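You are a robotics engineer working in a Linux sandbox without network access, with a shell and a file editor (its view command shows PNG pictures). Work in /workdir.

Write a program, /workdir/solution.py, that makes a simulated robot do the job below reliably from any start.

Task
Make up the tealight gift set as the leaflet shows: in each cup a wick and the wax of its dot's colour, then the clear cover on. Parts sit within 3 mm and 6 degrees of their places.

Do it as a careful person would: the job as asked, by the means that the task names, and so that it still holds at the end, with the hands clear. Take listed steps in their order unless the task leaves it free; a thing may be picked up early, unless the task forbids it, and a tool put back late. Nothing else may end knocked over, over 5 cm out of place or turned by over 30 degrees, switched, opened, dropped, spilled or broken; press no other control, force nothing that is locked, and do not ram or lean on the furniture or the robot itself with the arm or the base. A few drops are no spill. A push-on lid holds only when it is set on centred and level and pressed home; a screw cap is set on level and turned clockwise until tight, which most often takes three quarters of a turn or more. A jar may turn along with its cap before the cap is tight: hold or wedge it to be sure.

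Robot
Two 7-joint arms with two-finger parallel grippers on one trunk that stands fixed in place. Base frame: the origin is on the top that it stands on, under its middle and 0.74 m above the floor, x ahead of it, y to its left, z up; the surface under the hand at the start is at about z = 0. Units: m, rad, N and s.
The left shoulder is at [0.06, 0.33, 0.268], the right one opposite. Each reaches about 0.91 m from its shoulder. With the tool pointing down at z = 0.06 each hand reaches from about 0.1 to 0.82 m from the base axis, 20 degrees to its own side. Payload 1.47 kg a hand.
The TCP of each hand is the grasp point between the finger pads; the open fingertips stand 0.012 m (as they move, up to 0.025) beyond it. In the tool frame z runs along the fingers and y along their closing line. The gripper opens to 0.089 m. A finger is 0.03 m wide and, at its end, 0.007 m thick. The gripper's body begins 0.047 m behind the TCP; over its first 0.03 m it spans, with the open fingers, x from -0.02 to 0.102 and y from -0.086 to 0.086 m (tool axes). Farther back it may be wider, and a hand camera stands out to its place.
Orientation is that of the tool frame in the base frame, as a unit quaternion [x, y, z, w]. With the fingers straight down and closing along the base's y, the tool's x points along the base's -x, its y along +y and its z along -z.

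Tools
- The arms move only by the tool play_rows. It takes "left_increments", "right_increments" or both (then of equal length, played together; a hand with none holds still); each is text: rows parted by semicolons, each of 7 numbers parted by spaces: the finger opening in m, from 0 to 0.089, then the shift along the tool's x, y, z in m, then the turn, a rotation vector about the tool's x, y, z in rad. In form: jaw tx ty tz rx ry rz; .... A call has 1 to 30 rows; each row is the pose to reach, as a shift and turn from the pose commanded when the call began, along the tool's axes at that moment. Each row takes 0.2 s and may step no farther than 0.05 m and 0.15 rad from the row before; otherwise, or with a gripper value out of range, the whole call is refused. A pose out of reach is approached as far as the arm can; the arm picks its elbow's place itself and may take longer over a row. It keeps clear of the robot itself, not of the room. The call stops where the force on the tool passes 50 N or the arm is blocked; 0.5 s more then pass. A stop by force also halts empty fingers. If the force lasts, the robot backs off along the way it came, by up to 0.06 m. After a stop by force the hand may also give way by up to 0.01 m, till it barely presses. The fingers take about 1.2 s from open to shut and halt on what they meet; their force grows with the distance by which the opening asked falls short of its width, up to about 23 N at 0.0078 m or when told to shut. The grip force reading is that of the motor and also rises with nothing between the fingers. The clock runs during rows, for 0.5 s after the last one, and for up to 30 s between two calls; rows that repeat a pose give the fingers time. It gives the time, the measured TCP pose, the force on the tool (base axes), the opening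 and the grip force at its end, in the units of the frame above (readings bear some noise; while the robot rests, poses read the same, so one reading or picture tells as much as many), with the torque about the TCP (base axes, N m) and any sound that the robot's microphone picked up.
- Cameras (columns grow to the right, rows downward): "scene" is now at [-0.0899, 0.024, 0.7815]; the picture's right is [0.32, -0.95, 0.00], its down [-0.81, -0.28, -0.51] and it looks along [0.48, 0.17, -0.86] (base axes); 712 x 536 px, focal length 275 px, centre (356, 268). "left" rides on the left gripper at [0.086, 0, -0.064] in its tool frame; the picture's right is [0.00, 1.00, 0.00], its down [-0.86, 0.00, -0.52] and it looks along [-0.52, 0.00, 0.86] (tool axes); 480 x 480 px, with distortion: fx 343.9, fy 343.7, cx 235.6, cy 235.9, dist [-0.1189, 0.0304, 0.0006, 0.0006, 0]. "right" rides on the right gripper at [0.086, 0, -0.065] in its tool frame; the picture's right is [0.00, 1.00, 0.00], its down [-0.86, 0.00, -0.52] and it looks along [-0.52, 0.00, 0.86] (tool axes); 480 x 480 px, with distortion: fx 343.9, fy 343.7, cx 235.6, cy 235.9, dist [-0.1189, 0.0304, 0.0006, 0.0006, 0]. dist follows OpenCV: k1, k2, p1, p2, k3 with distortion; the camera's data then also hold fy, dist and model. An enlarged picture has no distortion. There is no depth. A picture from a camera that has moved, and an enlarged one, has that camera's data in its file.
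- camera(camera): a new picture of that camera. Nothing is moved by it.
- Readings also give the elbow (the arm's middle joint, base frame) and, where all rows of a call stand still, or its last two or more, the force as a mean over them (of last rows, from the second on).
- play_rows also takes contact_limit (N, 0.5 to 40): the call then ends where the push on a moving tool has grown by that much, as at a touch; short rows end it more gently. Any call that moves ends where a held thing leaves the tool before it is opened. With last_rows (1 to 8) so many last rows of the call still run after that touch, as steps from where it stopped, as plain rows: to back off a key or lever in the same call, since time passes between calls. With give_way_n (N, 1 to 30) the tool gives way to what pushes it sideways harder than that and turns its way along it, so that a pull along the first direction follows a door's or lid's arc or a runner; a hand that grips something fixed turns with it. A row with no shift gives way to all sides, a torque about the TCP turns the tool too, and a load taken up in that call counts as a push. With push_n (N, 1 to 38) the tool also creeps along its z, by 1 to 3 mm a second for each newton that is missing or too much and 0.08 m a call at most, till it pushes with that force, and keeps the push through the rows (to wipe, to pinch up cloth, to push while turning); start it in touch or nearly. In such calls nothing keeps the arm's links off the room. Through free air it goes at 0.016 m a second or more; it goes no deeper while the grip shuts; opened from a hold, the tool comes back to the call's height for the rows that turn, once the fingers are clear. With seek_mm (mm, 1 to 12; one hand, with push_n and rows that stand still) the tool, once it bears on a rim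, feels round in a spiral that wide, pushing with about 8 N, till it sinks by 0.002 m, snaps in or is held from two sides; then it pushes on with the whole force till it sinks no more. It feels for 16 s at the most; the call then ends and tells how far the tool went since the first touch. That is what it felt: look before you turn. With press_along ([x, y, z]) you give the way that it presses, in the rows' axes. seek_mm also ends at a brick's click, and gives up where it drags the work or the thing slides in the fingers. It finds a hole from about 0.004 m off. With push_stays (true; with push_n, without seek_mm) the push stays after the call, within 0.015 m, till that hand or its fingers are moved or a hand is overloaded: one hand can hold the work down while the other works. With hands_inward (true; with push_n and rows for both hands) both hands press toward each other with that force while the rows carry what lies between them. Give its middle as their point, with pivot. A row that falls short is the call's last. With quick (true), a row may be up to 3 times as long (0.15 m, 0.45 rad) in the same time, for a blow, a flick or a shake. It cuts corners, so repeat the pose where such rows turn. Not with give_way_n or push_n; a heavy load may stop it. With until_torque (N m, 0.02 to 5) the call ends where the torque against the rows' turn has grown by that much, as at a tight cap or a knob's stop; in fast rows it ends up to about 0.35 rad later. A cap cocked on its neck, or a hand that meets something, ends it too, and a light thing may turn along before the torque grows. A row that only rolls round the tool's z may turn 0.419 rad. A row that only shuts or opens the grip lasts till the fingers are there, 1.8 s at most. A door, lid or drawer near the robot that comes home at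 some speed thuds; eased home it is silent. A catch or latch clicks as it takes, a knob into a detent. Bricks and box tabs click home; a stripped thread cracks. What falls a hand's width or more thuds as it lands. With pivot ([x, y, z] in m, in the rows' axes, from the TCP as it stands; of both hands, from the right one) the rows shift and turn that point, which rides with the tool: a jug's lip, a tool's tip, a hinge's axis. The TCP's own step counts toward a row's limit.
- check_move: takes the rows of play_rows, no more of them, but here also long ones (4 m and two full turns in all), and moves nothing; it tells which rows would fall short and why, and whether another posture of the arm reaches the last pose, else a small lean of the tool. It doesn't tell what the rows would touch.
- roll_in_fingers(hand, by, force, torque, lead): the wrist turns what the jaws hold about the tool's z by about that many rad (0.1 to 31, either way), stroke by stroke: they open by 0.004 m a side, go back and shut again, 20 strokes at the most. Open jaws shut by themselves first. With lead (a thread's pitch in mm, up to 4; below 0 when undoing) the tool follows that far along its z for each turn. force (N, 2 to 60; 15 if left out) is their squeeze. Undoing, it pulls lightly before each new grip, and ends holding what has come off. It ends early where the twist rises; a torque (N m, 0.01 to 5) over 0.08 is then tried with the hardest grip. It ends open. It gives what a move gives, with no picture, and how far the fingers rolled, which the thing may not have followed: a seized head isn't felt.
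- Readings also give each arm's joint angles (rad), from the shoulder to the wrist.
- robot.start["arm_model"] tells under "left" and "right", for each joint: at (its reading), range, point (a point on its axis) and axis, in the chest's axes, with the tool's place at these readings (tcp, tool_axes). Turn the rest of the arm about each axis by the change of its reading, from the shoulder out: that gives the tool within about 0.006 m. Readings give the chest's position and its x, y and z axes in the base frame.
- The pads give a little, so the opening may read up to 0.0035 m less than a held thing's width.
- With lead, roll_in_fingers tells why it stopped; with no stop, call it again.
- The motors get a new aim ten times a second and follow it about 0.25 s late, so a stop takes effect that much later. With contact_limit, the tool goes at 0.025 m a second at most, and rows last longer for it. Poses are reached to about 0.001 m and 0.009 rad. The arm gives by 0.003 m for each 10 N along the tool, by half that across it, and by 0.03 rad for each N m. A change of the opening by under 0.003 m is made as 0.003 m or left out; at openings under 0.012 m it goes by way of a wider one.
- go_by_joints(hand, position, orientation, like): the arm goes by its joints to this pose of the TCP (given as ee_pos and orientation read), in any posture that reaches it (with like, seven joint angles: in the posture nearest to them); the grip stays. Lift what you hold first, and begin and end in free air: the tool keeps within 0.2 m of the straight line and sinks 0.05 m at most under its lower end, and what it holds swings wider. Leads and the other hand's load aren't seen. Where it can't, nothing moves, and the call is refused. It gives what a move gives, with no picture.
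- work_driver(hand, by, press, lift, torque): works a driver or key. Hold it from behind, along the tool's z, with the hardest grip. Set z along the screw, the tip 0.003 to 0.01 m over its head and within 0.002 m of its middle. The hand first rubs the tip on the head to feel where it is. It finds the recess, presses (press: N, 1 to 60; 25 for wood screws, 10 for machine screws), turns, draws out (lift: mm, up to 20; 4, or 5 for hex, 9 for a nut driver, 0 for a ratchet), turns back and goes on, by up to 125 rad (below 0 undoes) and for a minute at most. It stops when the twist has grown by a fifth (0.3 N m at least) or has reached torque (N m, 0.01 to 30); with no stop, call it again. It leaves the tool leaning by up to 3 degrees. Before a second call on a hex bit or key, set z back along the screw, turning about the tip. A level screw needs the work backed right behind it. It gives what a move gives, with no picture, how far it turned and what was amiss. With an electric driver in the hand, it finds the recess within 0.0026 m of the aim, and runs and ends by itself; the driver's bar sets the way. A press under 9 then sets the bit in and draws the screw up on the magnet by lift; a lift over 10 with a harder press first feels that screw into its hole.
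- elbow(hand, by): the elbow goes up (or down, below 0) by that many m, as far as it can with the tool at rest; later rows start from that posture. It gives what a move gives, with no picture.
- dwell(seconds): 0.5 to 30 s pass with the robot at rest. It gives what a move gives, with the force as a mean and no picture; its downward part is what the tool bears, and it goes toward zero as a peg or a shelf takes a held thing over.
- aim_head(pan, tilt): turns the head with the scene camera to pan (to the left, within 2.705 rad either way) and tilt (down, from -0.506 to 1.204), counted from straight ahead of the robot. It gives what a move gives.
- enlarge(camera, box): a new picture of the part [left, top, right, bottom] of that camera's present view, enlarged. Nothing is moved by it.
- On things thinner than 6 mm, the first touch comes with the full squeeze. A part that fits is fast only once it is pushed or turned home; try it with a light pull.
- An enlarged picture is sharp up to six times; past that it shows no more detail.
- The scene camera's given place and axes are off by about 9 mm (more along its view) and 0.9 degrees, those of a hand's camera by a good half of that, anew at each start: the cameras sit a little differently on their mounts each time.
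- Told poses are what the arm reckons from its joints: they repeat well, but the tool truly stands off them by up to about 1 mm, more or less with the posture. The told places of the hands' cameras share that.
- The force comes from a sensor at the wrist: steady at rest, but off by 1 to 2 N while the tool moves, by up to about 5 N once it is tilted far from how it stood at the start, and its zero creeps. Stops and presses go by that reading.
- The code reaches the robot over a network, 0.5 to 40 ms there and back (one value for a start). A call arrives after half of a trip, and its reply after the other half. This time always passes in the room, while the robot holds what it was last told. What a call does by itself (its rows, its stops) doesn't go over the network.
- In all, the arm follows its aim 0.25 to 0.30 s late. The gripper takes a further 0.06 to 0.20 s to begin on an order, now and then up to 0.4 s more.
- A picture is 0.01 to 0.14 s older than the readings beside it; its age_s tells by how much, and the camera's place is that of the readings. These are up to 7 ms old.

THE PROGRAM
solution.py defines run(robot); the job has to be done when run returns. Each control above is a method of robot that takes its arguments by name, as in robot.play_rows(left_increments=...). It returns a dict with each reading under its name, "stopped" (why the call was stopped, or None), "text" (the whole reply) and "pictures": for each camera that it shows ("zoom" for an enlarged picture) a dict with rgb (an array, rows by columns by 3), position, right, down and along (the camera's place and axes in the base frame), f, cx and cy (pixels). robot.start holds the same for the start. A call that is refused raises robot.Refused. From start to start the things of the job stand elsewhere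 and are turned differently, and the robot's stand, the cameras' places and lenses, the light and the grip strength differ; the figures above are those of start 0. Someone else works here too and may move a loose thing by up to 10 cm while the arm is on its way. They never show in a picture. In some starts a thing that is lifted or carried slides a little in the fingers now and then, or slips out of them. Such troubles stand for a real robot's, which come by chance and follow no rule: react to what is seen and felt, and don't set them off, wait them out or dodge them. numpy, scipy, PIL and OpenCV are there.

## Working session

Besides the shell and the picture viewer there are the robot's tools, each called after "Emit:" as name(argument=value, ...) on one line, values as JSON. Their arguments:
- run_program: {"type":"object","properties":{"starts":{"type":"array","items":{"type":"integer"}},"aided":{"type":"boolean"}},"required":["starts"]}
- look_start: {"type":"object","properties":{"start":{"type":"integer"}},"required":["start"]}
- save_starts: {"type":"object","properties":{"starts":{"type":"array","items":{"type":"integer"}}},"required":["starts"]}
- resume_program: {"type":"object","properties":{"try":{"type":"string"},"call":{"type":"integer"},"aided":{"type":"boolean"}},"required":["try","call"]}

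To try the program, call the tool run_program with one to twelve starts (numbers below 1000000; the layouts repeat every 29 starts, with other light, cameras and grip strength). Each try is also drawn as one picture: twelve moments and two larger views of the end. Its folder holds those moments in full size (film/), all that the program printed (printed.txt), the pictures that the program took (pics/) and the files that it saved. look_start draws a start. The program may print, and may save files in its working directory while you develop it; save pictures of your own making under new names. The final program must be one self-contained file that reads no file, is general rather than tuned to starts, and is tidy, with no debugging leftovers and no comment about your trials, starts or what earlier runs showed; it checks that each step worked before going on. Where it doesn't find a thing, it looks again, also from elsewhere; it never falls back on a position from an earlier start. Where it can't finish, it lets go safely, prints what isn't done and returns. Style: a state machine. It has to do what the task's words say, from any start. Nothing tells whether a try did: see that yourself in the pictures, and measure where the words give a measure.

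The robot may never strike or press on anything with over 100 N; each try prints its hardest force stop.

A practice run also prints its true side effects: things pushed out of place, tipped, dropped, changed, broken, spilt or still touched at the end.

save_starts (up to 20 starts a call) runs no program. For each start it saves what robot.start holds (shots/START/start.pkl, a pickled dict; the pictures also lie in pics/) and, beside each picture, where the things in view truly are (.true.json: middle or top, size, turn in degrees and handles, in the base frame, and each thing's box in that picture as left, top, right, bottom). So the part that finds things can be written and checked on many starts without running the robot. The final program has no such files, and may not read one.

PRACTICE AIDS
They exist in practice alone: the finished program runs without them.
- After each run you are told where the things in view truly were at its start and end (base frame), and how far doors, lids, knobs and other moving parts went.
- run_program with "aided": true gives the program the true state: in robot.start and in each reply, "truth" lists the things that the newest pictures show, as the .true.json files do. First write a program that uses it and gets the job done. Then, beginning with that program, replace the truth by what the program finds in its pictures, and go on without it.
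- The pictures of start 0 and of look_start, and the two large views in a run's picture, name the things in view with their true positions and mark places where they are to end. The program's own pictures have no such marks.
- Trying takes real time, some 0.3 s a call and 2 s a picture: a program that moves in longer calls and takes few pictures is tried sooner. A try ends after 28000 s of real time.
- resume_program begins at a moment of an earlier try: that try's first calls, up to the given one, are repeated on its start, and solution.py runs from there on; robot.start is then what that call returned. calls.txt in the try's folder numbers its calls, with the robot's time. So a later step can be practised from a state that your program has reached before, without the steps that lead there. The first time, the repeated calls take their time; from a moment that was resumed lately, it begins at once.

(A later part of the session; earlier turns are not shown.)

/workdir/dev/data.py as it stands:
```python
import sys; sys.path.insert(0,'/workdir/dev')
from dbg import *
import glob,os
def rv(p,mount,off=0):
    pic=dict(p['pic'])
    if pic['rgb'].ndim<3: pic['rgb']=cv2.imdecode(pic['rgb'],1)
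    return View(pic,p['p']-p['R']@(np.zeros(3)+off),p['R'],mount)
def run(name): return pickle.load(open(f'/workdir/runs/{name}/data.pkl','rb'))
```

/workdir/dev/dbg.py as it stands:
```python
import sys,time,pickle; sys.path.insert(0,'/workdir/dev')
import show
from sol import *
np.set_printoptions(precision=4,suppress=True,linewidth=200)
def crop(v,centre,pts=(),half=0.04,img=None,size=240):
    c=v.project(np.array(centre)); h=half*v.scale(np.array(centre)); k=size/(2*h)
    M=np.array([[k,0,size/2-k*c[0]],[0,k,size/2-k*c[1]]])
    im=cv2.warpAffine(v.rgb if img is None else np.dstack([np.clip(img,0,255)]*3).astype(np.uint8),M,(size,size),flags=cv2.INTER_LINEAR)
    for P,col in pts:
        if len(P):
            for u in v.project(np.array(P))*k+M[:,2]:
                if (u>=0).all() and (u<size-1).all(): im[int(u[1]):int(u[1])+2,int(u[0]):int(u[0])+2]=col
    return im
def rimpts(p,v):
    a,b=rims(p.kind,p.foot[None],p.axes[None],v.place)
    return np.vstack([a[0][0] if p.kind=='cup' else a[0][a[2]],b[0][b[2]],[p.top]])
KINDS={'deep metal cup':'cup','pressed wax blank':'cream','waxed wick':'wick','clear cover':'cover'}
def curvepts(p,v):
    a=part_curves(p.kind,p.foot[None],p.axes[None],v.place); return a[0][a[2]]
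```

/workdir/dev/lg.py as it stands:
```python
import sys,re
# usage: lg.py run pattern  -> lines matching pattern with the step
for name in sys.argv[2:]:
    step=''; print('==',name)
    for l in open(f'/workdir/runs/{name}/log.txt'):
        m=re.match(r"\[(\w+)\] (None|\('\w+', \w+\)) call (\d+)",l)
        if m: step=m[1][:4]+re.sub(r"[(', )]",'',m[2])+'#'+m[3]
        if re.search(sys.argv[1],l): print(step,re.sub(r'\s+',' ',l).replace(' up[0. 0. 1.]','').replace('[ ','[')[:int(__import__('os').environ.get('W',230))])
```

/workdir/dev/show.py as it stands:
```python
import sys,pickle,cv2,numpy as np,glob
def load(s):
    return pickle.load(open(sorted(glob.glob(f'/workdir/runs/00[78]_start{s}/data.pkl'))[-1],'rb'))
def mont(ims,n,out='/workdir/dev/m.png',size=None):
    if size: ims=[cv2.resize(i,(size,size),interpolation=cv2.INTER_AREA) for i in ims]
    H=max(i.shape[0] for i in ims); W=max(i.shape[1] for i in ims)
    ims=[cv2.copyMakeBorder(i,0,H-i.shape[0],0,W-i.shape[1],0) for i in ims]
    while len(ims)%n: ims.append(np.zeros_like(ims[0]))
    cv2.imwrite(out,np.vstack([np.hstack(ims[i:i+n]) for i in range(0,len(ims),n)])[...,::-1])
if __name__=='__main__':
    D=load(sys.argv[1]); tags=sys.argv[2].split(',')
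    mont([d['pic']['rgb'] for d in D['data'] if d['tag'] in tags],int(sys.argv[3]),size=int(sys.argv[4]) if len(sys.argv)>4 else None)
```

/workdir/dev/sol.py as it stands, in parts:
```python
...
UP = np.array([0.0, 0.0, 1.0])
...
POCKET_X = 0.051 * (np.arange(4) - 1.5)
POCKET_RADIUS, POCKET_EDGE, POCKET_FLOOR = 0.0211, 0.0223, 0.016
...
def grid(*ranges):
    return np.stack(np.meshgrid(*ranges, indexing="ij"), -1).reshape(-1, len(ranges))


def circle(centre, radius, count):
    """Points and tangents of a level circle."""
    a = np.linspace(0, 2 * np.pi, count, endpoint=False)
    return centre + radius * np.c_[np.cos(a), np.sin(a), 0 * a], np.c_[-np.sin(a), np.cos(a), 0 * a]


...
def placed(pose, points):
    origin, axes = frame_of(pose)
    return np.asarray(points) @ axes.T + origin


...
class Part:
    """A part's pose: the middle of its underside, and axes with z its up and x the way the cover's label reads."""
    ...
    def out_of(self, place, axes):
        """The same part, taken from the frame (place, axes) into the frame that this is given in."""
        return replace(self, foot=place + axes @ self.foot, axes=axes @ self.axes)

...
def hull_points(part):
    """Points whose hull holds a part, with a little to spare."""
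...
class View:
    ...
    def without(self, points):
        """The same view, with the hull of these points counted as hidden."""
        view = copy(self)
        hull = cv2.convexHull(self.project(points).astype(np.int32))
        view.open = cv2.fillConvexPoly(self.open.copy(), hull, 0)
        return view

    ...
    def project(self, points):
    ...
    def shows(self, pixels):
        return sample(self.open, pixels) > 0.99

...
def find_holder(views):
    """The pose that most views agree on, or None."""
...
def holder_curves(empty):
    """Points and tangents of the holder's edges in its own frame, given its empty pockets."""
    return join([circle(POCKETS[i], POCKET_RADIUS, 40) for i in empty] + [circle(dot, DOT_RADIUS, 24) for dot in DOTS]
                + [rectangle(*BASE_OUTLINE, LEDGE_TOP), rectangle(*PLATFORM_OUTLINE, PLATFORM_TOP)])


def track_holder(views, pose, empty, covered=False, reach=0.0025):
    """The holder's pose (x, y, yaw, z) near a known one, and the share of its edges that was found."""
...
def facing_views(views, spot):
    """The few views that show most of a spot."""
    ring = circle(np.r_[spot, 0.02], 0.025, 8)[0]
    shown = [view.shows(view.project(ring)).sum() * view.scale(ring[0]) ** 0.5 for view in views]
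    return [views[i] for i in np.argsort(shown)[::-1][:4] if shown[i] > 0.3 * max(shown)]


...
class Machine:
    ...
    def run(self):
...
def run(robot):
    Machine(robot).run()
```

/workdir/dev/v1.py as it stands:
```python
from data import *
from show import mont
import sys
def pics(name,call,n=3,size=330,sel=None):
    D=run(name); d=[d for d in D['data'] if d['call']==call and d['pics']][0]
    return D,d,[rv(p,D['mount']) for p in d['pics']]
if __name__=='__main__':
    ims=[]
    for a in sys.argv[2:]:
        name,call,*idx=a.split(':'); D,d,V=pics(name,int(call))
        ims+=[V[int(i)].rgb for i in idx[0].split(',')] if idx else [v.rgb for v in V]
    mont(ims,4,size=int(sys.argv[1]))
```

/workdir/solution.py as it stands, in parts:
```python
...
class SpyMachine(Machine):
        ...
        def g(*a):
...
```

Emit:
run_program(starts=[297,298,299,300,301,302,303,304,305,306,307,308], aided=true)

```text
start 297: the program ran to its end; ended at 1019 s after 669 calls; force stops 0; side effects: none; picture: runs/028_start297/film.png
truly, at the start (base frame, m): tealight holder middle [0.247, 0.232, 0.012], turned 162.0 degrees; deep metal cup middle [0.343, 0.396, 0.019], turned -107.0 degrees; pressed wax blank middle [0.238, 0.075, 0.012], turned -14.0 degrees; deep metal cup middle [0.238, 0.452, 0.019], turned 170.0 degrees; pressed wax blank middle [0.313, 0.016, 0.021], turned 173.0 degrees; deep metal cup middle [0.365, 0.464, 0.019], turned 104.0 degrees; pressed wax blank middle [0.316, -0.08, 0.021], turned 178.0 degrees; deep metal cup middle [0.428, 0.343, 0.019], turned 111.0 degrees; waxed wick middle [0.445, 0.484, 0.019], turned -33.0 degrees; pressed wax blank middle [0.237, -0.081, 0.021], turned -102.0 degrees; clear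 cover middle [0.401, -0.085, 0.032], turned -90.0 degrees; wax board middle [0.325, -0.085, 0.005], turned -90.0 degrees; gift set leaflet middle [0.592, 0.113, 0.133], turned -85.0 degrees; cup board middle [0.325, 0.445, 0.005], turned -90.0 degrees; folded teal t-shirt middle [0.379, -0.379, 0.029], turned -89.0 degrees; folded teal t-shirt middle [0.396, -0.374, 0.009], turned -91.0 degrees
truly, at the end (base frame, m): tealight holder middle [0.247, 0.232, 0.012], turned 162.0 degrees; deep metal cup middle [0.222, 0.235, 0.026], turned -150.0 degrees; pressed wax blank middle [0.318, 0.204, 0.031], turned -29.0 degrees; deep metal cup middle [0.27, 0.219, 0.026], turned 110.0 degrees; waxed wick middle [0.174, 0.249, 0.038], turned 79.0 degrees; pressed wax blank middle [0.27, 0.219, 0.031], turned -151.0 degrees; deep metal cup middle [0.173, 0.25, 0.026], turned 123.0 degrees; waxed wick middle [0.27, 0.219, 0.038], turned 110.0 degrees; pressed wax blank middle [0.222, 0.235, 0.031], turned 0.0 degrees; deep metal cup middle [0.318, 0.204, 0.026], turned 7.0 degrees; waxed wick middle [0.319, 0.204, 0.038], turned -78.0 degrees; pressed wax blank middle [0.174, 0.25, 0.031], turned 14.0 degrees; clear cover middle [0.247, 0.227, 0.039], turned 162.0 degrees; cup board middle [0.325, 0.445, 0.005], turned -90.0 degrees; gift set leaflet middle [0.592, 0.113, 0.133], turned -85.0 degrees
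the wax at the cream dot: the move was cut short
The gift set is made up.
calls 669 real 1849

start 298: the program ran to its end; ended at 1443 s after 921 calls; force stops 0; side effects: none; picture: runs/028_start298/film.png
truly, at the start (base frame, m): tealight holder middle [0.343, 0.151, 0.012], turned 42.0 degrees; deep metal cup middle [0.292, 0.377, 0.019], turned -84.0 degrees; pressed wax blank middle [0.285, 0.011, 0.021], turned 1.0 degrees; deep metal cup middle [0.377, 0.302, 0.01], turned -93.0 degrees; pressed wax blank middle [0.25, -0.125, 0.021], turned 90.0 degrees; deep metal cup middle [0.279, 0.444, 0.019], turned 92.0 degrees; pressed wax blank middle [0.32, -0.125, 0.021], turned 90.0 degrees; deep metal cup middle [0.369, 0.453, 0.019], turned 85.0 degrees; waxed wick middle [0.441, 0.34, 0.019], turned 107.0 degrees; pressed wax blank middle [0.315, -0.06, 0.021], turned -143.0 degrees; clear cover middle [0.401, -0.085, 0.032], turned -90.0 degrees; gift set leaflet middle [0.584, 0.196, 0.133], turned -89.0 degrees; folded teal t-shirt middle [0.379, -0.379, 0.029], turned -89.0 degrees; folded teal t-shirt middle [0.396, -0.374, 0.009], turned -91.0 degrees; wax board middle [0.325, -0.085, 0.005], turned -90.0 degrees; cup board middle [0.329, 0.454, 0.005], turned -95.0 degrees
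truly, at the end (base frame, m): tealight holder middle [0.343, 0.151, 0.012], turned 42.0 degrees; deep metal cup middle [0.283, 0.104, 0.026], turned -145.0 degrees; waxed wick middle [0.283, 0.104, 0.038], turned 18.0 degrees; pressed wax blank middle [0.283, 0.103, 0.031], turned 92.0 degrees; deep metal cup middle [0.397, 0.206, 0.026], turned -139.0 degrees; pressed wax blank middle [0.32, 0.138, 0.031], turned 136.0 degrees; deep metal cup middle [0.321, 0.138, 0.026], turned 152.0 degrees; waxed wick middle [0.397, 0.206, 0.038], turned 57.0 degrees; pressed wax blank middle [0.359, 0.172, 0.031], turned 75.0 degrees; deep metal cup middle [0.359, 0.172, 0.026], turned 77.0 degrees; waxed wick middle [0.32, 0.138, 0.038], turned 154.0 degrees; pressed wax blank middle [0.397, 0.206, 0.031], turned -112.0 degrees; clear cover middle [0.34, 0.155, 0.039], turned 42.0 degrees; cup board middle [0.329, 0.454, 0.005], turned -95.0 degrees; gift set leaflet middle [0.584, 0.196, 0.133], turned -89.0 degrees
the cup at the cream dot: the fingers missed the part
the cup at the teal dot: the move was cut short
the wick at the cream dot: the move was cut short
The gift set is made up.
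calls 921 real 2242

start 299: the program ran to its end; ended at 1045 s after 685 calls; force stops 0; side effects: none; picture: runs/028_start299/film.png
truly, at the start (base frame, m): tealight holder middle [0.297, 0.11, 0.012], turned -93.0 degrees; deep metal cup middle [0.385, 0.208, 0.01], turned -96.0 degrees; pressed wax blank middle [0.322, -0.035, 0.017], turned -50.0 degrees; deep metal cup middle [0.263, 0.262, 0.019], turned 68.0 degrees; pressed wax blank middle [0.26, -0.203, 0.021], turned 87.0 degrees; deep metal cup middle [0.434, 0.364, 0.019], turned -179.0 degrees; pressed wax blank middle [0.431, -0.042, 0.018], turned -87.0 degrees; deep metal cup middle [0.391, 0.299, 0.019], turned 155.0 degrees; waxed wick middle [0.427, 0.433, 0.028], turned 91.0 degrees; pressed wax blank middle [0.244, -0.076, 0.021], turned 105.0 degrees; clear cover middle [0.406, -0.21, 0.032], turned 2.0 degrees; gift set leaflet middle [0.594, 0.114, 0.133], turned -97.0 degrees; wax board middle [0.337, -0.167, 0.005], turned -93.0 degrees; cup board middle [0.325, 0.345, 0.005], turned -90.0 degrees; folded teal t-shirt middle [0.379, -0.479, 0.029], turned -89.0 degrees; folded teal t-shirt middle [0.396, -0.474, 0.009], turned -91.0 degrees
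truly, at the end (base frame, m): tealight holder middle [0.297, 0.11, 0.012], turned -93.0 degrees; deep metal cup middle [0.3, 0.085, 0.026], turned -96.0 degrees; pressed wax blank middle [0.306, 0.186, 0.031], turned 132.0 degrees; deep metal cup middle [0.298, 0.034, 0.026], turned 114.0 degrees; waxed wick middle [0.297, 0.034, 0.038], turned -159.0 degrees; pressed wax blank middle [0.304, 0.135, 0.031], turned 147.0 degrees; deep metal cup middle [0.303, 0.135, 0.026], turned 30.0 degrees; waxed wick middle [0.307, 0.186, 0.038], turned -72.0 degrees; pressed wax blank middle [0.301, 0.084, 0.031], turned -67.0 degrees; deep metal cup middle [0.307, 0.186, 0.026], turned 140.0 degrees; pressed wax blank middle [0.298, 0.034, 0.031], turned -75.0 degrees; clear cover middle [0.302, 0.111, 0.039], turned -93.0 degrees; cup board middle [0.325, 0.345, 0.005], turned -90.0 degrees; gift set leaflet middle [0.594, 0.114, 0.133], turned -97.0 degrees; teal t-shirt middle [0.323, 0.634, 0.05], its own corners (two of the hem, then the upper outer ends) [[0.422, 0.591, 0.006], [0.39, 0.61, 0.005], [0.42, 0.674, 0.035], [0.42, 0.659, 0.008]], the middle of its top edge [0.264, 0.656, 0.082], 12% lying open
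the wick at the cream dot: the move was cut short
The gift set is made up.
calls 685 real 1821

start 300: the program ran to its end; ended at 1085 s after 702 calls; force stops 0; side effects: none; picture: runs/028_start300/film.png
truly, at the start (base frame, m): tealight holder middle [0.193, 0.194, 0.012], turned 167.0 degrees; deep metal cup middle [0.167, 0.378, 0.016], turned -125.0 degrees; waxed wick middle [0.359, 0.571, 0.028], turned 179.0 degrees; pressed wax blank middle [0.269, 0.014, 0.021], turned 90.0 degrees; deep metal cup middle [0.252, 0.461, 0.019], turned -137.0 degrees; waxed wick middle [0.375, 0.613, 0.019], turned 77.0 degrees; pressed wax blank middle [0.271, -0.048, 0.021], turned -30.0 degrees; deep metal cup middle [0.19, 0.516, 0.019], turned 178.0 degrees; waxed wick middle [0.22, 0.6, 0.028], turned 164.0 degrees; pressed wax blank middle [0.265, 0.086, 0.021], turned -12.0 degrees; deep metal cup middle [0.344, 0.481, 0.019], turned -166.0 degrees; waxed wick middle [0.255, 0.625, 0.017], turned -68.0 degrees; pressed wax blank middle [0.19, 0.041, 0.021], turned -168.0 degrees; clear cover middle [0.35, -0.026, 0.032], turned -90.0 degrees; teal t-shirt middle [0.273, 0.784, 0.05], its own corners (two of the hem, then the upper outer ends) [[0.373, 0.741, 0.006], [0.34, 0.759, 0.005], [0.37, 0.824, 0.035], [0.37, 0.809, 0.008]], the middle of its top edge [0.215, 0.806, 0.082], 12% lying open; washing basket middle [0.27, 0.79, 0.043], turned -90.0 degrees
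truly, at the end (base frame, m): tealight holder middle [0.193, 0.194, 0.012], turned 167.0 degrees; deep metal cup middle [0.266, 0.172, 0.026], turned -154.0 degrees; waxed wick middle [0.168, 0.195, 0.038], turned 88.0 degrees; pressed wax blank middle [0.267, 0.171, 0.031], turned 99.0 degrees; deep metal cup middle [0.167, 0.195, 0.026], turned 88.0 degrees; pressed wax blank middle [0.216, 0.184, 0.031], turned 54.0 degrees; deep metal cup middle [0.216, 0.184, 0.026], turned 88.0 degrees; waxed wick middle [0.117, 0.207, 0.038], turned 130.0 degrees; pressed wax blank middle [0.168, 0.195, 0.031], turned 126.0 degrees; deep metal cup middle [0.117, 0.207, 0.026], turned 73.0 degrees; waxed wick middle [0.266, 0.172, 0.038], turned -6.0 degrees; pressed wax blank middle [0.118, 0.207, 0.031], turned 98.0 degrees; clear cover middle [0.193, 0.19, 0.039], turned 167.0 degrees; gift set leaflet middle [0.529, 0.275, 0.133], turned -92.0 degrees; cup board middle [0.275, 0.495, 0.005], turned -90.0 degrees
the wax at the cream dot: the move was cut short
The gift set is made up.
calls 702 real 1884

start 301: the program ran to its end; ended at 1017 s after 643 calls; force stops 0; side effects: none; picture: runs/028_start301/film.png
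truly, at the start (base frame, m): tealight holder middle [0.244, 0.238, 0.012], turned -84.0 degrees; deep metal cup middle [0.195, 0.419, 0.019], turned 86.0 degrees; waxed wick middle [0.422, 0.462, 0.004], turned -95.0 degrees; pressed wax blank middle [0.262, 0.093, 0.019], turned 89.0 degrees; deep metal cup middle [0.254, 0.56, 0.019], turned -134.0 degrees; waxed wick middle [0.39, 0.554, 0.028], turned -67.0 degrees; pressed wax blank middle [0.2, -0.075, 0.021], turned 90.0 degrees; deep metal cup middle [0.37, 0.374, 0.015], turned -151.0 degrees; pressed wax blank middle [0.27, -0.075, 0.021], turned 90.0 degrees; deep metal cup middle [0.347, 0.536, 0.019], turned -42.0 degrees; waxed wick middle [0.394, 0.588, 0.028], turned -36.0 degrees; pressed wax blank middle [0.175, -0.01, 0.021], turned 84.0 degrees; clear cover middle [0.34, 0.047, 0.032], turned 89.0 degrees; folded teal t-shirt middle [0.329, -0.329, 0.029], turned -89.0 degrees; gift set leaflet middle [0.537, 0.282, 0.133], turned -96.0 degrees; folded teal t-shirt middle [0.346, -0.324, 0.009], turned -91.0 degrees
truly, at the end (base frame, m): tealight holder middle [0.244, 0.238, 0.012], turned -84.0 degrees; deep metal cup middle [0.252, 0.213, 0.026], turned -18.0 degrees; waxed wick middle [0.257, 0.163, 0.038], turned 67.0 degrees; pressed wax blank middle [0.242, 0.314, 0.031], turned -166.0 degrees; deep metal cup middle [0.242, 0.314, 0.026], turned -73.0 degrees; waxed wick middle [0.246, 0.264, 0.038], turned 110.0 degrees; pressed wax blank middle [0.246, 0.264, 0.031], turned 0.0 degrees; deep metal cup middle [0.257, 0.163, 0.026], turned 18.0 degrees; waxed wick middle [0.242, 0.313, 0.038], turned 78.0 degrees; pressed wax blank middle [0.252, 0.213, 0.031], turned 135.0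 degrees; deep metal cup middle [0.246, 0.264, 0.026], turned -131.0 degrees; waxed wick middle [0.252, 0.213, 0.038], turned 36.0 degrees; pressed wax blank middle [0.257, 0.163, 0.031], turned -156.0 degrees; clear cover middle [0.249, 0.238, 0.039], turned -84.0 degrees; gift set leaflet middle [0.537, 0.282, 0.133], turned -96.0 degrees; cup board middle [0.285, 0.501, 0.005], turned -95.0 degrees
The gift set is made up.
calls 643 real 1857

start 302: the program ran to its end; ended at 1057 s after 681 calls; force stops 0; side effects: none; picture: runs/028_start302/film.png
truly, at the start (base frame, m): tealight holder middle [0.344, 0.185, 0.012], turned 131.0 degrees; deep metal cup middle [0.241, 0.371, 0.019], turned 73.0 degrees; pressed wax blank middle [0.335, -0.047, 0.021], turned 96.0 degrees; deep metal cup middle [0.309, 0.466, 0.019], turned -19.0 degrees; pressed wax blank middle [0.25, -0.125, 0.021], turned 90.0 degrees; deep metal cup middle [0.336, 0.38, 0.019], turned -33.0 degrees; pressed wax blank middle [0.307, 0.043, 0.018], turned -75.0 degrees; deep metal cup middle [0.428, 0.442, 0.019], turned 46.0 degrees; pressed wax blank middle [0.217, 0.001, 0.021], turned 19.0 degrees; clear cover middle [0.401, -0.085, 0.032], turned -90.0 degrees; gift set leaflet middle [0.61, 0.177, 0.133], turned -89.0 degrees; wax board middle [0.325, -0.085, 0.005], turned -90.0 degrees; folded teal t-shirt middle [0.379, -0.379, 0.029], turned -89.0 degrees; folded teal t-shirt middle [0.396, -0.374, 0.009], turned -91.0 degrees; cup board middle [0.325, 0.445, 0.005], turned -90.0 degrees
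truly, at the end (base frame, m): tealight holder middle [0.344, 0.185, 0.012], turned 131.0 degrees; deep metal cup middle [0.358, 0.162, 0.026], turned 28.0 degrees; waxed wick middle [0.391, 0.124, 0.038], turned 21.0 degrees; pressed wax blank middle [0.392, 0.125, 0.031], turned -144.0 degrees; deep metal cup middle [0.29, 0.239, 0.026], turned -48.0 degrees; pressed wax blank middle [0.357, 0.163, 0.031], turned 120.0 degrees; deep metal cup middle [0.324, 0.201, 0.026], turned -108.0 degrees; waxed wick middle [0.29, 0.239, 0.038], turned -112.0 degrees; pressed wax blank middle [0.323, 0.201, 0.031], turned -62.0 degrees; deep metal cup middle [0.391, 0.124, 0.026], turned -30.0 degrees; pressed wax blank middle [0.29, 0.238, 0.031], turned -56.0 degrees; clear cover middle [0.341, 0.181, 0.039], turned 131.0 degrees; cup board middle [0.325, 0.445, 0.005], turned -90.0 degrees; gift set leaflet middle [0.61, 0.177, 0.133], turned -89.0 degrees
the wax at the purple dot: the part has been moved
The gift set is made up.
calls 681 real 1866

start 303: the program ran to its end; ended at 1278 s after 813 calls; force stops 0; side effects: none; picture: runs/028_start303/film.png
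truly, at the start (base frame, m): tealight holder middle [0.212, 0.187, 0.012], turned 18.0 degrees; deep metal cup middle [0.376, 0.345, 0.019], turned -166.0 degrees; pressed wax blank middle [0.171, 0.048, 0.018], turned -137.0 degrees; deep metal cup middle [0.253, 0.329, 0.016], turned 172.0 degrees; pressed wax blank middle [0.275, -0.107, 0.021], turned -12.0 degrees; deep metal cup middle [0.17, 0.346, 0.019], turned 169.0 degrees; waxed wick middle [0.394, 0.536, 0.019], turned 97.0 degrees; pressed wax blank middle [0.248, 0.048, 0.019], turned -24.0 degrees; deep metal cup middle [0.307, 0.476, 0.019], turned -106.0 degrees; waxed wick middle [0.391, 0.419, 0.019], turned -65.0 degrees; pressed wax blank middle [0.235, -0.035, 0.021], turned 15.0 degrees; clear cover middle [0.35, -0.077, 0.032], turned -88.0 degrees; folded teal t-shirt middle [0.329, -0.379, 0.029], turned -89.0 degrees; folded teal t-shirt middle [0.346, -0.374, 0.009], turned -91.0 degrees; gift set leaflet middle [0.532, 0.15, 0.133], turned -94.0 degrees; cup board middle [0.264, 0.448, 0.005], turned -87.0 degrees
truly, at the end (base frame, m): tealight holder middle [0.212, 0.187, 0.012], turned 18.0 degrees; deep metal cup middle [0.186, 0.183, 0.026], turned 104.0 degrees; pressed wax blank middle [0.138, 0.166, 0.031], turned -120.0 degrees; deep metal cup middle [0.283, 0.215, 0.026], turned 89.0 degrees; waxed wick middle [0.283, 0.215, 0.038], turned 102.0 degrees; pressed wax blank middle [0.187, 0.184, 0.031], turned 124.0 degrees; deep metal cup middle [0.235, 0.2, 0.026], turned 169.0 degrees; waxed wick middle [0.138, 0.166, 0.038], turned 91.0 degrees; pressed wax blank middle [0.235, 0.2, 0.031], turned 19.0 degrees; deep metal cup middle [0.138, 0.167, 0.026], turned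 179.0 degrees; waxed wick middle [0.187, 0.184, 0.038], turned -125.0 degrees; pressed wax blank middle [0.284, 0.215, 0.031], turned -135.0 degrees; clear cover middle [0.21, 0.191, 0.039], turned 18.0 degrees; cup board middle [0.264, 0.448, 0.005], turned -87.0 degrees; gift set leaflet middle [0.532, 0.15, 0.133], turned -94.0 degrees
the wax at the purple dot: the part is not where it was
the wax at the purple dot: the part has been moved
The gift set is made up.
calls 813 real 2122

start 304: the program ran to its end; ended at 960 s after 631 calls; force stops 0; side effects: none; picture: runs/028_start304/film.png
truly, at the start (base frame, m): tealight holder middle [0.286, 0.203, 0.012], turned 164.0 degrees; deep metal cup middle [0.219, 0.366, 0.019], turned -60.0 degrees; pressed wax blank middle [0.224, -0.025, 0.021], turned -126.0 degrees; deep metal cup middle [0.236, 0.457, 0.019], turned 19.0 degrees; pressed wax blank middle [0.294, -0.037, 0.021], turned -65.0 degrees; deep metal cup middle [0.285, 0.372, 0.019], turned 177.0 degrees; waxed wick middle [0.471, 0.465, 0.004], turned 64.0 degrees; pressed wax blank middle [0.242, -0.138, 0.021], turned 167.0 degrees; deep metal cup middle [0.406, 0.324, 0.015], turned -81.0 degrees; pressed wax blank middle [0.305, 0.064, 0.012], turned 158.0 degrees; clear cover middle [0.407, -0.054, 0.032], turned -89.0 degrees; gift set leaflet middle [0.563, 0.199, 0.133], turned -92.0 degrees; wax board middle [0.325, -0.085, 0.005], turned -90.0 degrees; cup board middle [0.325, 0.445, 0.005], turned -90.0 degrees; folded teal t-shirt middle [0.379, -0.379, 0.029], turned -89.0 degrees; folded teal t-shirt middle [0.396, -0.374, 0.009], turned -91.0 degrees
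truly, at the end (base frame, m): tealight holder middle [0.286, 0.203, 0.012], turned 164.0 degrees; deep metal cup middle [0.309, 0.191, 0.026], turned -91.0 degrees; waxed wick middle [0.211, 0.218, 0.038], turned 31.0 degrees; pressed wax blank middle [0.358, 0.177, 0.031], turned -96.0 degrees; deep metal cup middle [0.26, 0.205, 0.026], turned -25.0 degrees; pressed wax blank middle [0.31, 0.191, 0.031], turned -21.0 degrees; deep metal cup middle [0.211, 0.219, 0.026], turned 146.0 degrees; waxed wick middle [0.358, 0.178, 0.038], turned -34.0 degrees; pressed wax blank middle [0.26, 0.205, 0.031], turned 136.0 degrees; deep metal cup middle [0.358, 0.178, 0.026], turned -138.0 degrees; waxed wick middle [0.26, 0.204, 0.038], turned 79.0 degrees; pressed wax blank middle [0.211, 0.219, 0.031], turned -125.0 degrees; clear cover middle [0.285, 0.198, 0.039], turned 165.0 degrees; cup board middle [0.325, 0.445, 0.005], turned -90.0 degrees; gift set leaflet middle [0.563, 0.199, 0.133], turned -92.0 degrees
The gift set is made up.
calls 631 real 1748

start 305: the program ran to its end; ended at 1110 s after 735 calls; force stops 0; side effects: none; picture: runs/028_start305/film.png
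truly, at the start (base frame, m): tealight holder middle [0.338, 0.289, 0.012], turned 164.0 degrees; deep metal cup middle [0.387, 0.4, 0.01], turned 19.0 degrees; waxed wick middle [0.376, 0.662, 0.028], turned 103.0 degrees; pressed wax blank middle [0.34, -0.029, 0.021], turned 19.0 degrees; waxed wick middle [0.338, 0.65, 0.028], turned -8.0 degrees; pressed wax blank middle [0.278, -0.015, 0.021], turned 63.0 degrees; deep metal cup middle [0.423, 0.501, 0.019], turned 5.0 degrees; pressed wax blank middle [0.238, 0.09, 0.021], turned -36.0 degrees; deep metal cup middle [0.363, 0.563, 0.019], turned 91.0 degrees; waxed wick middle [0.421, 0.637, 0.028], turned 38.0 degrees; pressed wax blank middle [0.345, 0.158, 0.016], turned 8.0 degrees; clear cover middle [0.412, 0.02, 0.032], turned -90.0 degrees; cup board middle [0.323, 0.56, 0.005], turned -89.0 degrees; gift set leaflet middle [0.608, 0.354, 0.133], turned -88.0 degrees; wax board middle [0.336, 0.021, 0.005], turned -90.0 degrees; folded teal t-shirt middle [0.379, -0.279, 0.029], turned -89.0 degrees
truly, at the end (base frame, m): tealight holder middle [0.325, 0.291, 0.012], turned 163.0 degrees; deep metal cup middle [0.397, 0.265, 0.026], turned 33.0 degrees; pressed wax blank middle [0.398, 0.266, 0.031], turned 32.0 degrees; deep metal cup middle [0.349, 0.28, 0.026], turned 99.0 degrees; waxed wick middle [0.397, 0.266, 0.038], turned -64.0 degrees; pressed wax blank middle [0.35, 0.28, 0.031], turned 92.0 degrees; deep metal cup middle [0.3, 0.294, 0.026], turned -147.0 degrees; pressed wax blank middle [0.3, 0.294, 0.031], turned 60.0 degrees; deep metal cup middle [0.251, 0.308, 0.026], turned 46.0 degrees; waxed wick middle [0.252, 0.308, 0.038], turned 97.0 degrees; pressed wax blank middle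 [0.252, 0.308, 0.031], turned 113.0 degrees; clear cover middle [0.324, 0.287, 0.039], turned 163.0 degrees; gift set leaflet middle [0.608, 0.354, 0.133], turned -88.0 degrees; cup board middle [0.323, 0.56, 0.005], turned -89.0 degrees; wax board middle [0.336, 0.021, 0.005], turned -90.0 degrees
the cover: the move was cut short
the cover: the part doesn't go in
the cover: the holder has been moved
the cover: the holder has been moved
The gift set is made up.
calls 735 real 2003

start 306: the program ran to its end; ended at 1058 s after 693 calls; force stops 0; side effects: none; picture: runs/028_start306/film.png
truly, at the start (base frame, m): tealight holder middle [0.329, 0.188, 0.012], turned 23.0 degrees; deep metal cup middle [0.232, 0.356, 0.019], turned -113.0 degrees; waxed wick middle [0.541, 0.526, 0.019], turned -159.0 degrees; pressed wax blank middle [0.304, -0.01, 0.021], turned 114.0 degrees; deep metal cup middle [0.267, 0.475, 0.019], turned -170.0 degrees; waxed wick middle [0.327, 0.52, 0.028], turned -81.0 degrees; pressed wax blank middle [0.245, -0.107, 0.021], turned 24.0 degrees; deep metal cup middle [0.369, 0.311, 0.01], turned 159.0 degrees; pressed wax blank middle [0.32, -0.125, 0.021], turned 90.0 degrees; deep metal cup middle [0.299, 0.387, 0.019], turned -22.0 degrees; pressed wax blank middle [0.242, 0.019, 0.021], turned -165.0 degrees; clear cover middle [0.404, -0.04, 0.032], turned -87.0 degrees; wax board middle [0.325, -0.085, 0.005], turned -90.0 degrees; gift set leaflet middle [0.585, 0.172, 0.133], turned -93.0 degrees; folded teal t-shirt middle [0.379, -0.379, 0.029], turned -89.0 degrees; folded teal t-shirt middle [0.396, -0.374, 0.009], turned -91.0 degrees
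truly, at the end (base frame, m): tealight holder middle [0.329, 0.188, 0.012], turned 23.0 degrees; deep metal cup middle [0.351, 0.203, 0.026], turned -113.0 degrees; pressed wax blank middle [0.257, 0.163, 0.031], turned -81.0 degrees; deep metal cup middle [0.304, 0.183, 0.026], turned -169.0 degrees; pressed wax blank middle [0.304, 0.183, 0.031], turned 69.0 degrees; deep metal cup middle [0.398, 0.222, 0.026], turned 114.0 degrees; waxed wick middle [0.257, 0.163, 0.038], turned -98.0 degrees; pressed wax blank middle [0.35, 0.203, 0.031], turned -156.0 degrees; deep metal cup middle [0.257, 0.163, 0.026], turned -67.0 degrees; waxed wick middle [0.397, 0.222, 0.038], turned 7.0 degrees; pressed wax blank middle [0.397, 0.223, 0.031], turned 61.0 degrees; clear cover middle [0.327, 0.193, 0.039], turned 23.0 degrees; cup board middle [0.325, 0.445, 0.005], turned -90.0 degrees; gift set leaflet middle [0.585, 0.172, 0.133], turned -93.0 degrees
the wax at the purple dot: the part has been moved
The gift set is made up.
calls 693 real 1921

start 307: the program ran to its end; ended at 1200 s after 776 calls; force stops 0; side effects: none; picture: runs/028_start307/film.png
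truly, at the start (base frame, m): tealight holder middle [0.276, 0.21, 0.012], turned -37.0 degrees; deep metal cup middle [0.434, 0.434, 0.019], turned 5.0 degrees; pressed wax blank middle [0.321, -0.007, 0.021], turned 174.0 degrees; waxed wick middle [0.436, 0.332, 0.019], turned 115.0 degrees; pressed wax blank middle [0.249, -0.114, 0.021], turned 87.0 degrees; deep metal cup middle [0.356, 0.389, 0.019], turned 63.0 degrees; pressed wax blank middle [0.245, 0.045, 0.021], turned -142.0 degrees; deep metal cup middle [0.373, 0.454, 0.019], turned 90.0 degrees; waxed wick middle [0.406, 0.547, 0.028], turned 136.0 degrees; pressed wax blank middle [0.262, -0.046, 0.021], turned 90.0 degrees; clear cover middle [0.425, -0.122, 0.032], turned -15.0 degrees; wax board middle [0.326, -0.078, 0.005], turned -93.0 degrees; gift set leaflet middle [0.577, 0.158, 0.133], turned -91.0 degrees; cup board middle [0.333, 0.451, 0.005], turned -90.0 degrees; folded teal t-shirt middle [0.379, -0.379, 0.029], turned -89.0 degrees; folded teal t-shirt middle [0.396, -0.374, 0.009], turned -91.0 degrees
truly, at the end (base frame, m): tealight holder middle [0.276, 0.21, 0.012], turned -37.0 degrees; deep metal cup middle [0.34, 0.168, 0.026], turned 4.0 degrees; waxed wick middle [0.341, 0.168, 0.038], turned 132.0 degrees; pressed wax blank middle [0.219, 0.26, 0.031], turned 83.0 degrees; deep metal cup middle [0.3, 0.199, 0.026], turned -167.0 degrees; pressed wax blank middle [0.26, 0.229, 0.031], turned 116.0 degrees; deep metal cup middle [0.26, 0.23, 0.026], turned -56.0 degrees; pressed wax blank middle [0.3, 0.198, 0.031], turned -128.0 degrees; deep metal cup middle [0.219, 0.26, 0.026], turned -75.0 degrees; waxed wick middle [0.219, 0.26, 0.038], turned 168.0 degrees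; pressed wax blank middle [0.341, 0.168, 0.031], turned 135.0 degrees; clear cover middle [0.28, 0.214, 0.039], turned -37.0 degrees; cup board middle [0.333, 0.451, 0.005], turned -90.0 degrees; gift set leaflet middle [0.577, 0.158, 0.133], turned -91.0 degrees
the wick at the pink dot: the move was cut short
the wax at the cream dot: the fingers missed the part
The gift set is made up.
calls 776 real 2076

start 308: the program ran to its end; ended at 1018 s after 674 calls; force stops 0; side effects: none; picture: runs/028_start308/film.png
truly, at the start (base frame, m): tealight holder middle [0.31, 0.187, 0.012], turned -44.0 degrees; deep metal cup middle [0.221, 0.385, 0.019], turned 157.0 degrees; waxed wick middle [0.346, 0.551, 0.028], turned 20.0 degrees; pressed wax blank middle [0.311, -0.009, 0.021], turned -78.0 degrees; deep metal cup middle [0.265, 0.467, 0.019], turned -150.0 degrees; waxed wick middle [0.465, 0.5, 0.004], turned 64.0 degrees; pressed wax blank middle [0.231, 0.023, 0.021], turned -24.0 degrees; deep metal cup middle [0.348, 0.378, 0.019], turned -136.0 degrees; pressed wax blank middle [0.32, -0.097, 0.021], turned 157.0 degrees; deep metal cup middle [0.345, 0.464, 0.019], turned -102.0 degrees; pressed wax blank middle [0.246, -0.036, 0.021], turned 94.0 degrees; clear cover middle [0.399, -0.066, 0.032], turned -86.0 degrees; gift set leaflet middle [0.571, 0.209, 0.133], turned -94.0 degrees; wax board middle [0.324, -0.071, 0.005], turned -86.0 degrees; cup board middle [0.325, 0.445, 0.005], turned -90.0 degrees; folded teal t-shirt middle [0.379, -0.379, 0.029], turned -89.0 degrees
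truly, at the end (base frame, m): tealight holder middle [0.31, 0.187, 0.012], turned -44.0 degrees; deep metal cup middle [0.368, 0.137, 0.026], turned 97.0 degrees; waxed wick middle [0.259, 0.244, 0.038], turned 19.0 degrees; pressed wax blank middle [0.26, 0.243, 0.031], turned 42.0 degrees; deep metal cup middle [0.296, 0.208, 0.026], turned 121.0 degrees; waxed wick middle [0.369, 0.137, 0.038], turned -63.0 degrees; pressed wax blank middle [0.295, 0.209, 0.031], turned 21.0 degrees; deep metal cup middle [0.332, 0.173, 0.026], turned -150.0 degrees; pressed wax blank middle [0.332, 0.172, 0.031], turned -158.0 degrees; deep metal cup middle [0.26, 0.244, 0.026], turned -147.0 degrees; waxed wick middle [0.296, 0.208, 0.038], turned -93.0 degrees; pressed wax blank middle [0.368, 0.137, 0.031], turned 123.0 degrees; clear cover middle [0.315, 0.19, 0.039], turned -44.0 degrees; cup board middle [0.325, 0.445, 0.005], turned -90.0 degrees; gift set leaflet middle [0.571, 0.209, 0.133], turned -94.0 degrees
The gift set is made up.
calls 674 real 1827
```

```bash
cd /workdir/dev && sed -n "/^\[grasp\] ('cover'/,\$p" ../runs/028_start305/log.txt | cut -c1-400 | grep -v "^\[recover"; W=170 python3 lg.py 'stop:' 028_start297 028_start298 028_start299 028_start300 028_start307; grep -B3 "not where it was" ../runs/028_start303/log.txt | cut -c1-200; grep -h "located <purple" ../runs/028_start303/log.txt | cut -c1-200
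```

```text
[grasp] ('cover', None) call 547 clock 797 real 1508 cpu 180
   pick [0.4134 0.0206 0.0585] [ 0.01    0.0113 -0.9999] 0.205 <cover [ 0. -0. 25.] up[ 0.  0. -1.] t180 s0.97> 
   shift [-0.0005  0.0005  0.    ] 0.854 
[carry] ('cover', None) call 558 clock 814 real 1528 cpu 181
   #559 play_rows stop: stopped in row 4 (left hand): the held thing left the tool; the commanded pose is now the measured one [] p [0.3907, 0.063, 0.1581] F [-0.5, 0.1, -0.5] w 0.0484 
   travel to [0.4076 0.3892 0.1278] left [ 0.3181 -0.0792  0.0122  0.0179  0.0882  1.5438] q [ 0.21 -0.05  0.44  2.3   0.13  0.91  1.83] plan [-0.22 -0.24  0.05  2.61  0.02  0.78 -0.46]
  !! SETBACK the move was cut short w 0.0484
[survey] ('cover', None) call 561 clock 818 real 1532 cpu 181
   holder [0.3366 0.2839 2.8673 0.0004] 0.785 [([0.338, 0.289, 0.012], 164.0)]
[inspect] ('cover', None) call 594 clock 855 real 1580 cpu 184
   examined ('cover', None) 0.812 None None 
[take_stock] ('cover', None) call 600 clock 868 real 1597 cpu 185
      loose 1 missing [] []
[locate] ('cover', None) call 600 clock 868 real 1697 cpu 218
   located <cover [405.7  31.4  32.9] up[0.01 0.01 1.  ] t1 s1.01 err[0.7 0.4 0.9] t0> 
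[grasp] ('cover', None) call 606 clock 906 real 1730 cpu 220
   pick [0.4059 0.0316 0.0579] [-0.0071 -0.006  -1.    ] 0.282 <cover [ 0. -0. 25.] up[ 0. -0. -1.] t180 s1.01> 
   shift [-0.0003  0.0002  0.    ] 0.837 
[carry] ('cover', None) call 618 clock 929 real 1753 cpu 221
   holder [0.3365 0.2844 2.8706 0.0001] 0.730 [([0.338, 0.289, 0.012], 164.0)]
   held <cover [ 0.2  0.  25.6] up[-0. -0. -1.] t180 s1.01> <cover [-0.6  0.1 26. ] up[-0.01 -0.01 -1.  ] t179 s1.00> world <cover [346.  167.6 133.1] up[-0. -0.  1.] t0 s1.01 err[1.  0.6 1.1] t0><cover [345.3 167.8 132.7] up[-0.01  0.01  1.  ] t1 s1.00 err[0.3 0.8 0.7] t0>
[insert] ('cover', None) call 622 clock 934 real 1763 cpu 221
   inserted [0.0007 0.0004 0.0048] [0. 0. 0.] 
   sought {'give_way_n': 2} [0.0007 0.0003 0.0047] 
   #628 play_rows stop: None [] p [0.3286, 0.2851, 0.0689] F [1.4, -7.4, 6.7] w 0.0532 ["left joints allow a turn about the tool's z of: [3.665, -3.84]", 'the left tool went since the first touch: [-0.0097, 0.0009, -0.0009]']
   sought {'seek_mm': 4} [-0.0087  0.0011  0.0038] 
  !! SETBACK the part doesn't go in w 0.0532
[set_down] ('cover', None) call 630 clock 956 real 1812 cpu 221
   set down [0.3258 0.5553 0.058 ] [-0.0142  0.0025 -0.9999] 0.577 <cover [325. 555.  32.] up[-0.  0.  1.] t0 s1.00> 
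   touched [0.0007 0.0001 0.0045] 
[locate] ('cover', None) call 636 clock 966 real 1825 cpu 222
   located <cover [325.7 554.7  32.6] up[-0. -0.  1.] t0 s0.97 err[-0.3  0.7  0.6] t0> 
[grasp] ('cover', None) call 644 clock 977 real 1840 cpu 224
   pick [0.3256 0.5546 0.0576] [ 0.0047  0.0031 -1.    ] 0.050 <cover [ 0. -0. 25.] up[-0. -0. -1.] t180 s0.97> 
   shift [0.0001 0.0003 0.    ] 0.743 
[carry] ('cover', None) call 655 clock 993 real 1856 cpu 225
   holder [0.3362 0.2833 2.8727 0.0003] 0.227 [([0.325, 0.291, 0.012], 164.0)]
  !! SETBACK the holder has been moved w 0.0536
[survey] ('cover', None) call 658 clock 996 real 1861 cpu 225
   holder [ 0.3295  0.2773  2.8706 -0.    ] 1.000 [([0.325, 0.291, 0.012], 164.0)]
[take_stock] ('cover', None) call 685 clock 1027 real 1901 cpu 227
      loose 0 missing [] []
[carry] ('cover', None) call 685 clock 1027 real 1912 cpu 234
   holder [ 0.3282  0.2755  2.8619 -0.0001] 0.241 [([0.325, 0.291, 0.012], 164.0)]
  !! SETBACK the holder has been moved w 0.0532
[survey] ('cover', None) call 688 clock 1041 real 1926 cpu 234
   holder [0.3235 0.284  2.8547 0.    ] 1.000 [([0.325, 0.291, 0.012], 164.0)]
[take_stock] ('cover', None) call 715 clock 1070 real 1964 cpu 236
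      loose 0 missing [] []
[carry] ('cover', None) call 715 clock 1070 real 1972 cpu 243
   holder [0.324  0.2868 2.8511 0.0001] 0.810 [([0.325, 0.291, 0.012], 164.0)]
   held <cover [ 0.3  0.  24.5] up[ 0. -0. -1.] t180 s0.97> <cover [-4.  -0.  32.2] up[ 0.01 -0.   -1.  ] t180 s1.00> world <cover [403.1 416.5 132.9] up[-0.  0.  1.] t0 s0.97 err[ 4.1 -0.5  7.9] t1><cover [399.1 417.7 125.2] up[0.01 0.   1.  ] t0 s1.00 err[0.1 0.7 0.2] t1>
[insert] ('cover', None) call 719 clock 1084 real 1984 cpu 244
   inserted [-0.0001 -0.0001  0.0002] [0. 0. 0.] 
[verify] ('cover', None) call 726 clock 1095 real 1993 cpu 244
   examined ('cover', None) 0.699 <cover [324.3 286.6  39. ] up[0.   0.03 1.  ] t1 s0.53 err[ 0.3 -0.4  0. ] t0> [ 0.0447  0.0277 -0.4149] 
[finish] None call 734 clock 1105 real 2001 cpu 245
== 028_start297
graswax1#472  #482 play_rows stop: stopped in row 2 (left hand): the held thing left the tool; the commanded pose is now the measured one [] p [0.3151, 0.0168, 0.0708] F [0.1, -1.0, 0
== 028_start298
grascup3#272  #282 play_rows stop: stopped in row 2 (left hand): the held thing left the tool; the commanded pose is now the measured one [] p [0.3767, 0.303, 0.0561] F [0.1, 0.1, -0.
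graswick1#435  #445 play_rows stop: stopped in row 2 (left hand): the held thing left the tool; the commanded pose is now the measured one [] p [0.4414, 0.3407, 0.0703] F [0.0, 0.2, 0.
== 028_start299
carrwick1#329  #330 play_rows stop: stopped in row 4 (left hand): the held thing left the tool; the commanded pose is now the measured one [] p [0.418, 0.3229, 0.1249] F [0.1, 0.0, -0.
== 028_start300
graswax1#505  #516 play_rows stop: stopped in row 3 (left hand): the held thing left the tool; the commanded pose is now the measured one [] p [0.28, -0.0483, 0.1107] F [-0.4, 1.0, -0
== 028_start307
carrwick0#243  #244 play_rows stop: stopped in row 4 (left hand): the held thing left the tool; the commanded pose is now the measured one [] p [0.2913, 0.4147, 0.1253] F [0.2, 0.3, -0
   examined ('cup', 1) 0.747 <cup [185.7 183.7  25.7] up[0. 0. 1.] t0 s0.00 err[-0.3  0.7 -0.3] t0> [0. 0. 0.] 
[locate] ('wax', 2) call 546 clock 859 real 1668 cpu 205
   located <purple [246.9  47.6  20.5] up[ 0.4  -0.46  0.79] t38 s0.47 err[-1.1 -0.4  1.5] t28> 
  !! SETBACK the part is not where it was w 0.0883
   located <purple [246.9  47.6  20.5] up[ 0.4  -0.46  0.79] t38 s0.47 err[-1.1 -0.4  1.5] t28> 
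   located <purple [248.1  48.1  19. ] up[-0.01  0.47  0.88] t28 s0.92 err[0.1 0.1 0. ] t28> 
   located <purple [292.4  98.7  12. ] up[0. 0. 1.] t0 s1.01 err[-0.6  0.7  0. ] t0> 
```

```bash
cd /workdir/dev && cat > t31.py <<'EOF'
from data import *
import sol
D=run('028_start305'); L=D['data']
T=np.array([0.3240,0.2868,2.8511,0])
def seen(views,pose,covered):
    pts=placed(pose,holder_curves([])[0])
    fill=[np.vstack([circle([POCKET_X[i], 0, z], 0.022, 12)[0] for z in (0.023, 0.04)]) for i in range(4)]
    for f in [hull_points(Part("cover", UP * POCKET_FLOOR))] if covered else fill: views=[v.without(placed(pose,f)) for v in views]
    return sum(v.shows(v.project(pts)).sum() for v in views)
for d in L:
    if d['call'] in(658,688,655,685) and d['state'] in('survey','carry'):
        V=[]
        for p in d['pics']:
            if p['box']: continue
            v=rv(p,D['mount']); V.append(v.without(hull_points(Part(*p['held']).out_of(p['p'],p['R']))))
        print(d['state'],d['call'],len(V),'find',find_holder(V))
        for cov in((True,False) if d['state']=='survey' else (False,)):
          for offs in ([-0.007,0,0.007],[-0.014,-0.007,0,0.007,0.014]):
            t=time.time()
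            fits=[track_holder(facing_views(V,g[:2]),g,[],cov,0.004) for g in d['holder']+grid(offs,offs,[0],[0])]
            fits.sort(key=lambda f:-f[1])
            print('  cov',cov,len(offs),f'{time.time()-t:.1f}s',[(((h-T)*1000).round(0)[:3].tolist(),round(s,2),int(seen(facing_views(V,h[:2]),h,cov))) for h,s in fits[:4]])
EOF
python3 t31.py; python3 v1.py 320 028_start305:658
```

```text
carry 655 1 find None
  cov False 3 0.2s [([-0.0, -0.0, 1.0], np.float64(0.89), 143), ([20.0, -6.0, 2.0], np.float64(0.39), 157), ([12.0, -4.0, 2.0], np.float64(0.35), 154), ([4.0, -13.0, 44.0], np.float64(0.27), 163)]
  cov False 5 0.5s [([-0.0, -0.0, 1.0], np.float64(0.92), 143), ([-0.0, -0.0, 1.0], np.float64(0.89), 143), ([29.0, 13.0, 2.0], np.float64(0.47), 62), ([27.0, -9.0, 1.0], np.float64(0.44), 156)]
survey 658 9 find None
  cov True 3 0.2s [([5.0, -10.0, 20.0], np.float64(1.0), 1), ([28.0, -8.0, 5.0], np.float64(0.41), 37), ([10.0, -3.0, 1.0], np.float64(0.32), 0), ([13.0, -3.0, -1.0], np.float64(0.27), 31)]
  cov True 5 0.6s [([-2.0, -19.0, 19.0], np.float64(1.0), 1), ([-4.0, -18.0, 19.0], np.float64(1.0), 1), ([4.0, -21.0, 20.0], np.float64(1.0), 1), ([5.0, -10.0, 20.0], np.float64(1.0), 1)]
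  cov False 3 0.3s [([6.0, -2.0, 17.0], np.float64(0.5), 4), ([6.0, 9.0, 55.0], np.float64(0.5), 3), ([13.0, -4.0, 2.0], np.float64(0.39), 96), ([12.0, -3.0, 3.0], np.float64(0.37), 4)]
  cov False 5 0.7s [([-1.0, 0.0, 20.0], np.float64(0.5), 2), ([6.0, -2.0, 17.0], np.float64(0.5), 4), ([6.0, 9.0, 55.0], np.float64(0.5), 3), ([5.0, 9.0, 55.0], np.float64(0.5), 3)]
carry 685 1 find None
  cov False 3 0.2s [([0.0, -0.0, 5.0], np.float64(0.85), 110), ([0.0, -0.0, 4.0], np.float64(0.81), 110), ([12.0, -4.0, 5.0], np.float64(0.37), 93), ([13.0, -4.0, 4.0], np.float64(0.36), 92)]
  cov False 5 0.5s [([0.0, -0.0, 5.0], np.float64(0.85), 110), ([0.0, -0.0, 4.0], np.float64(0.81), 110), ([0.0, -0.0, 5.0], np.float64(0.73), 110), ([1.0, -1.0, 5.0], np.float64(0.51), 109)]
survey 688 9 find None
  cov True 3 0.1s [([-1.0, -3.0, 4.0], np.float64(1.0), 2), ([8.0, -8.0, -47.0], np.float64(1.0), 3), ([14.0, -4.0, 91.0], np.float64(0.5), 3), ([-2.0, -9.0, 20.0], np.float64(0.33), 3)]
  cov True 5 0.4s [([-1.0, -3.0, 4.0], np.float64(1.0), 2), ([3.0, 3.0, 66.0], np.float64(1.0), 2), ([2.0, 5.0, 14.0], np.float64(1.0), 3), ([8.0, -8.0, -47.0], np.float64(1.0), 3)]
  cov False 3 0.2s [([1.0, 1.0, 5.0], np.float64(0.86), 7), ([-3.0, -13.0, -67.0], np.float64(0.5), 8), ([7.0, -15.0, 61.0], np.float64(0.32), 19), ([13.0, -15.0, 246.0], np.float64(0.27), 32)]
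  cov False 5 0.4s [([1.0, 1.0, 5.0], np.float64(0.86), 7), ([-10.0, 4.0, 7.0], np.float64(0.67), 12), ([1.0, 1.0, 8.0], np.float64(0.67), 7), ([-12.0, 1.0, -34.0], np.float64(0.6), 12)]
```

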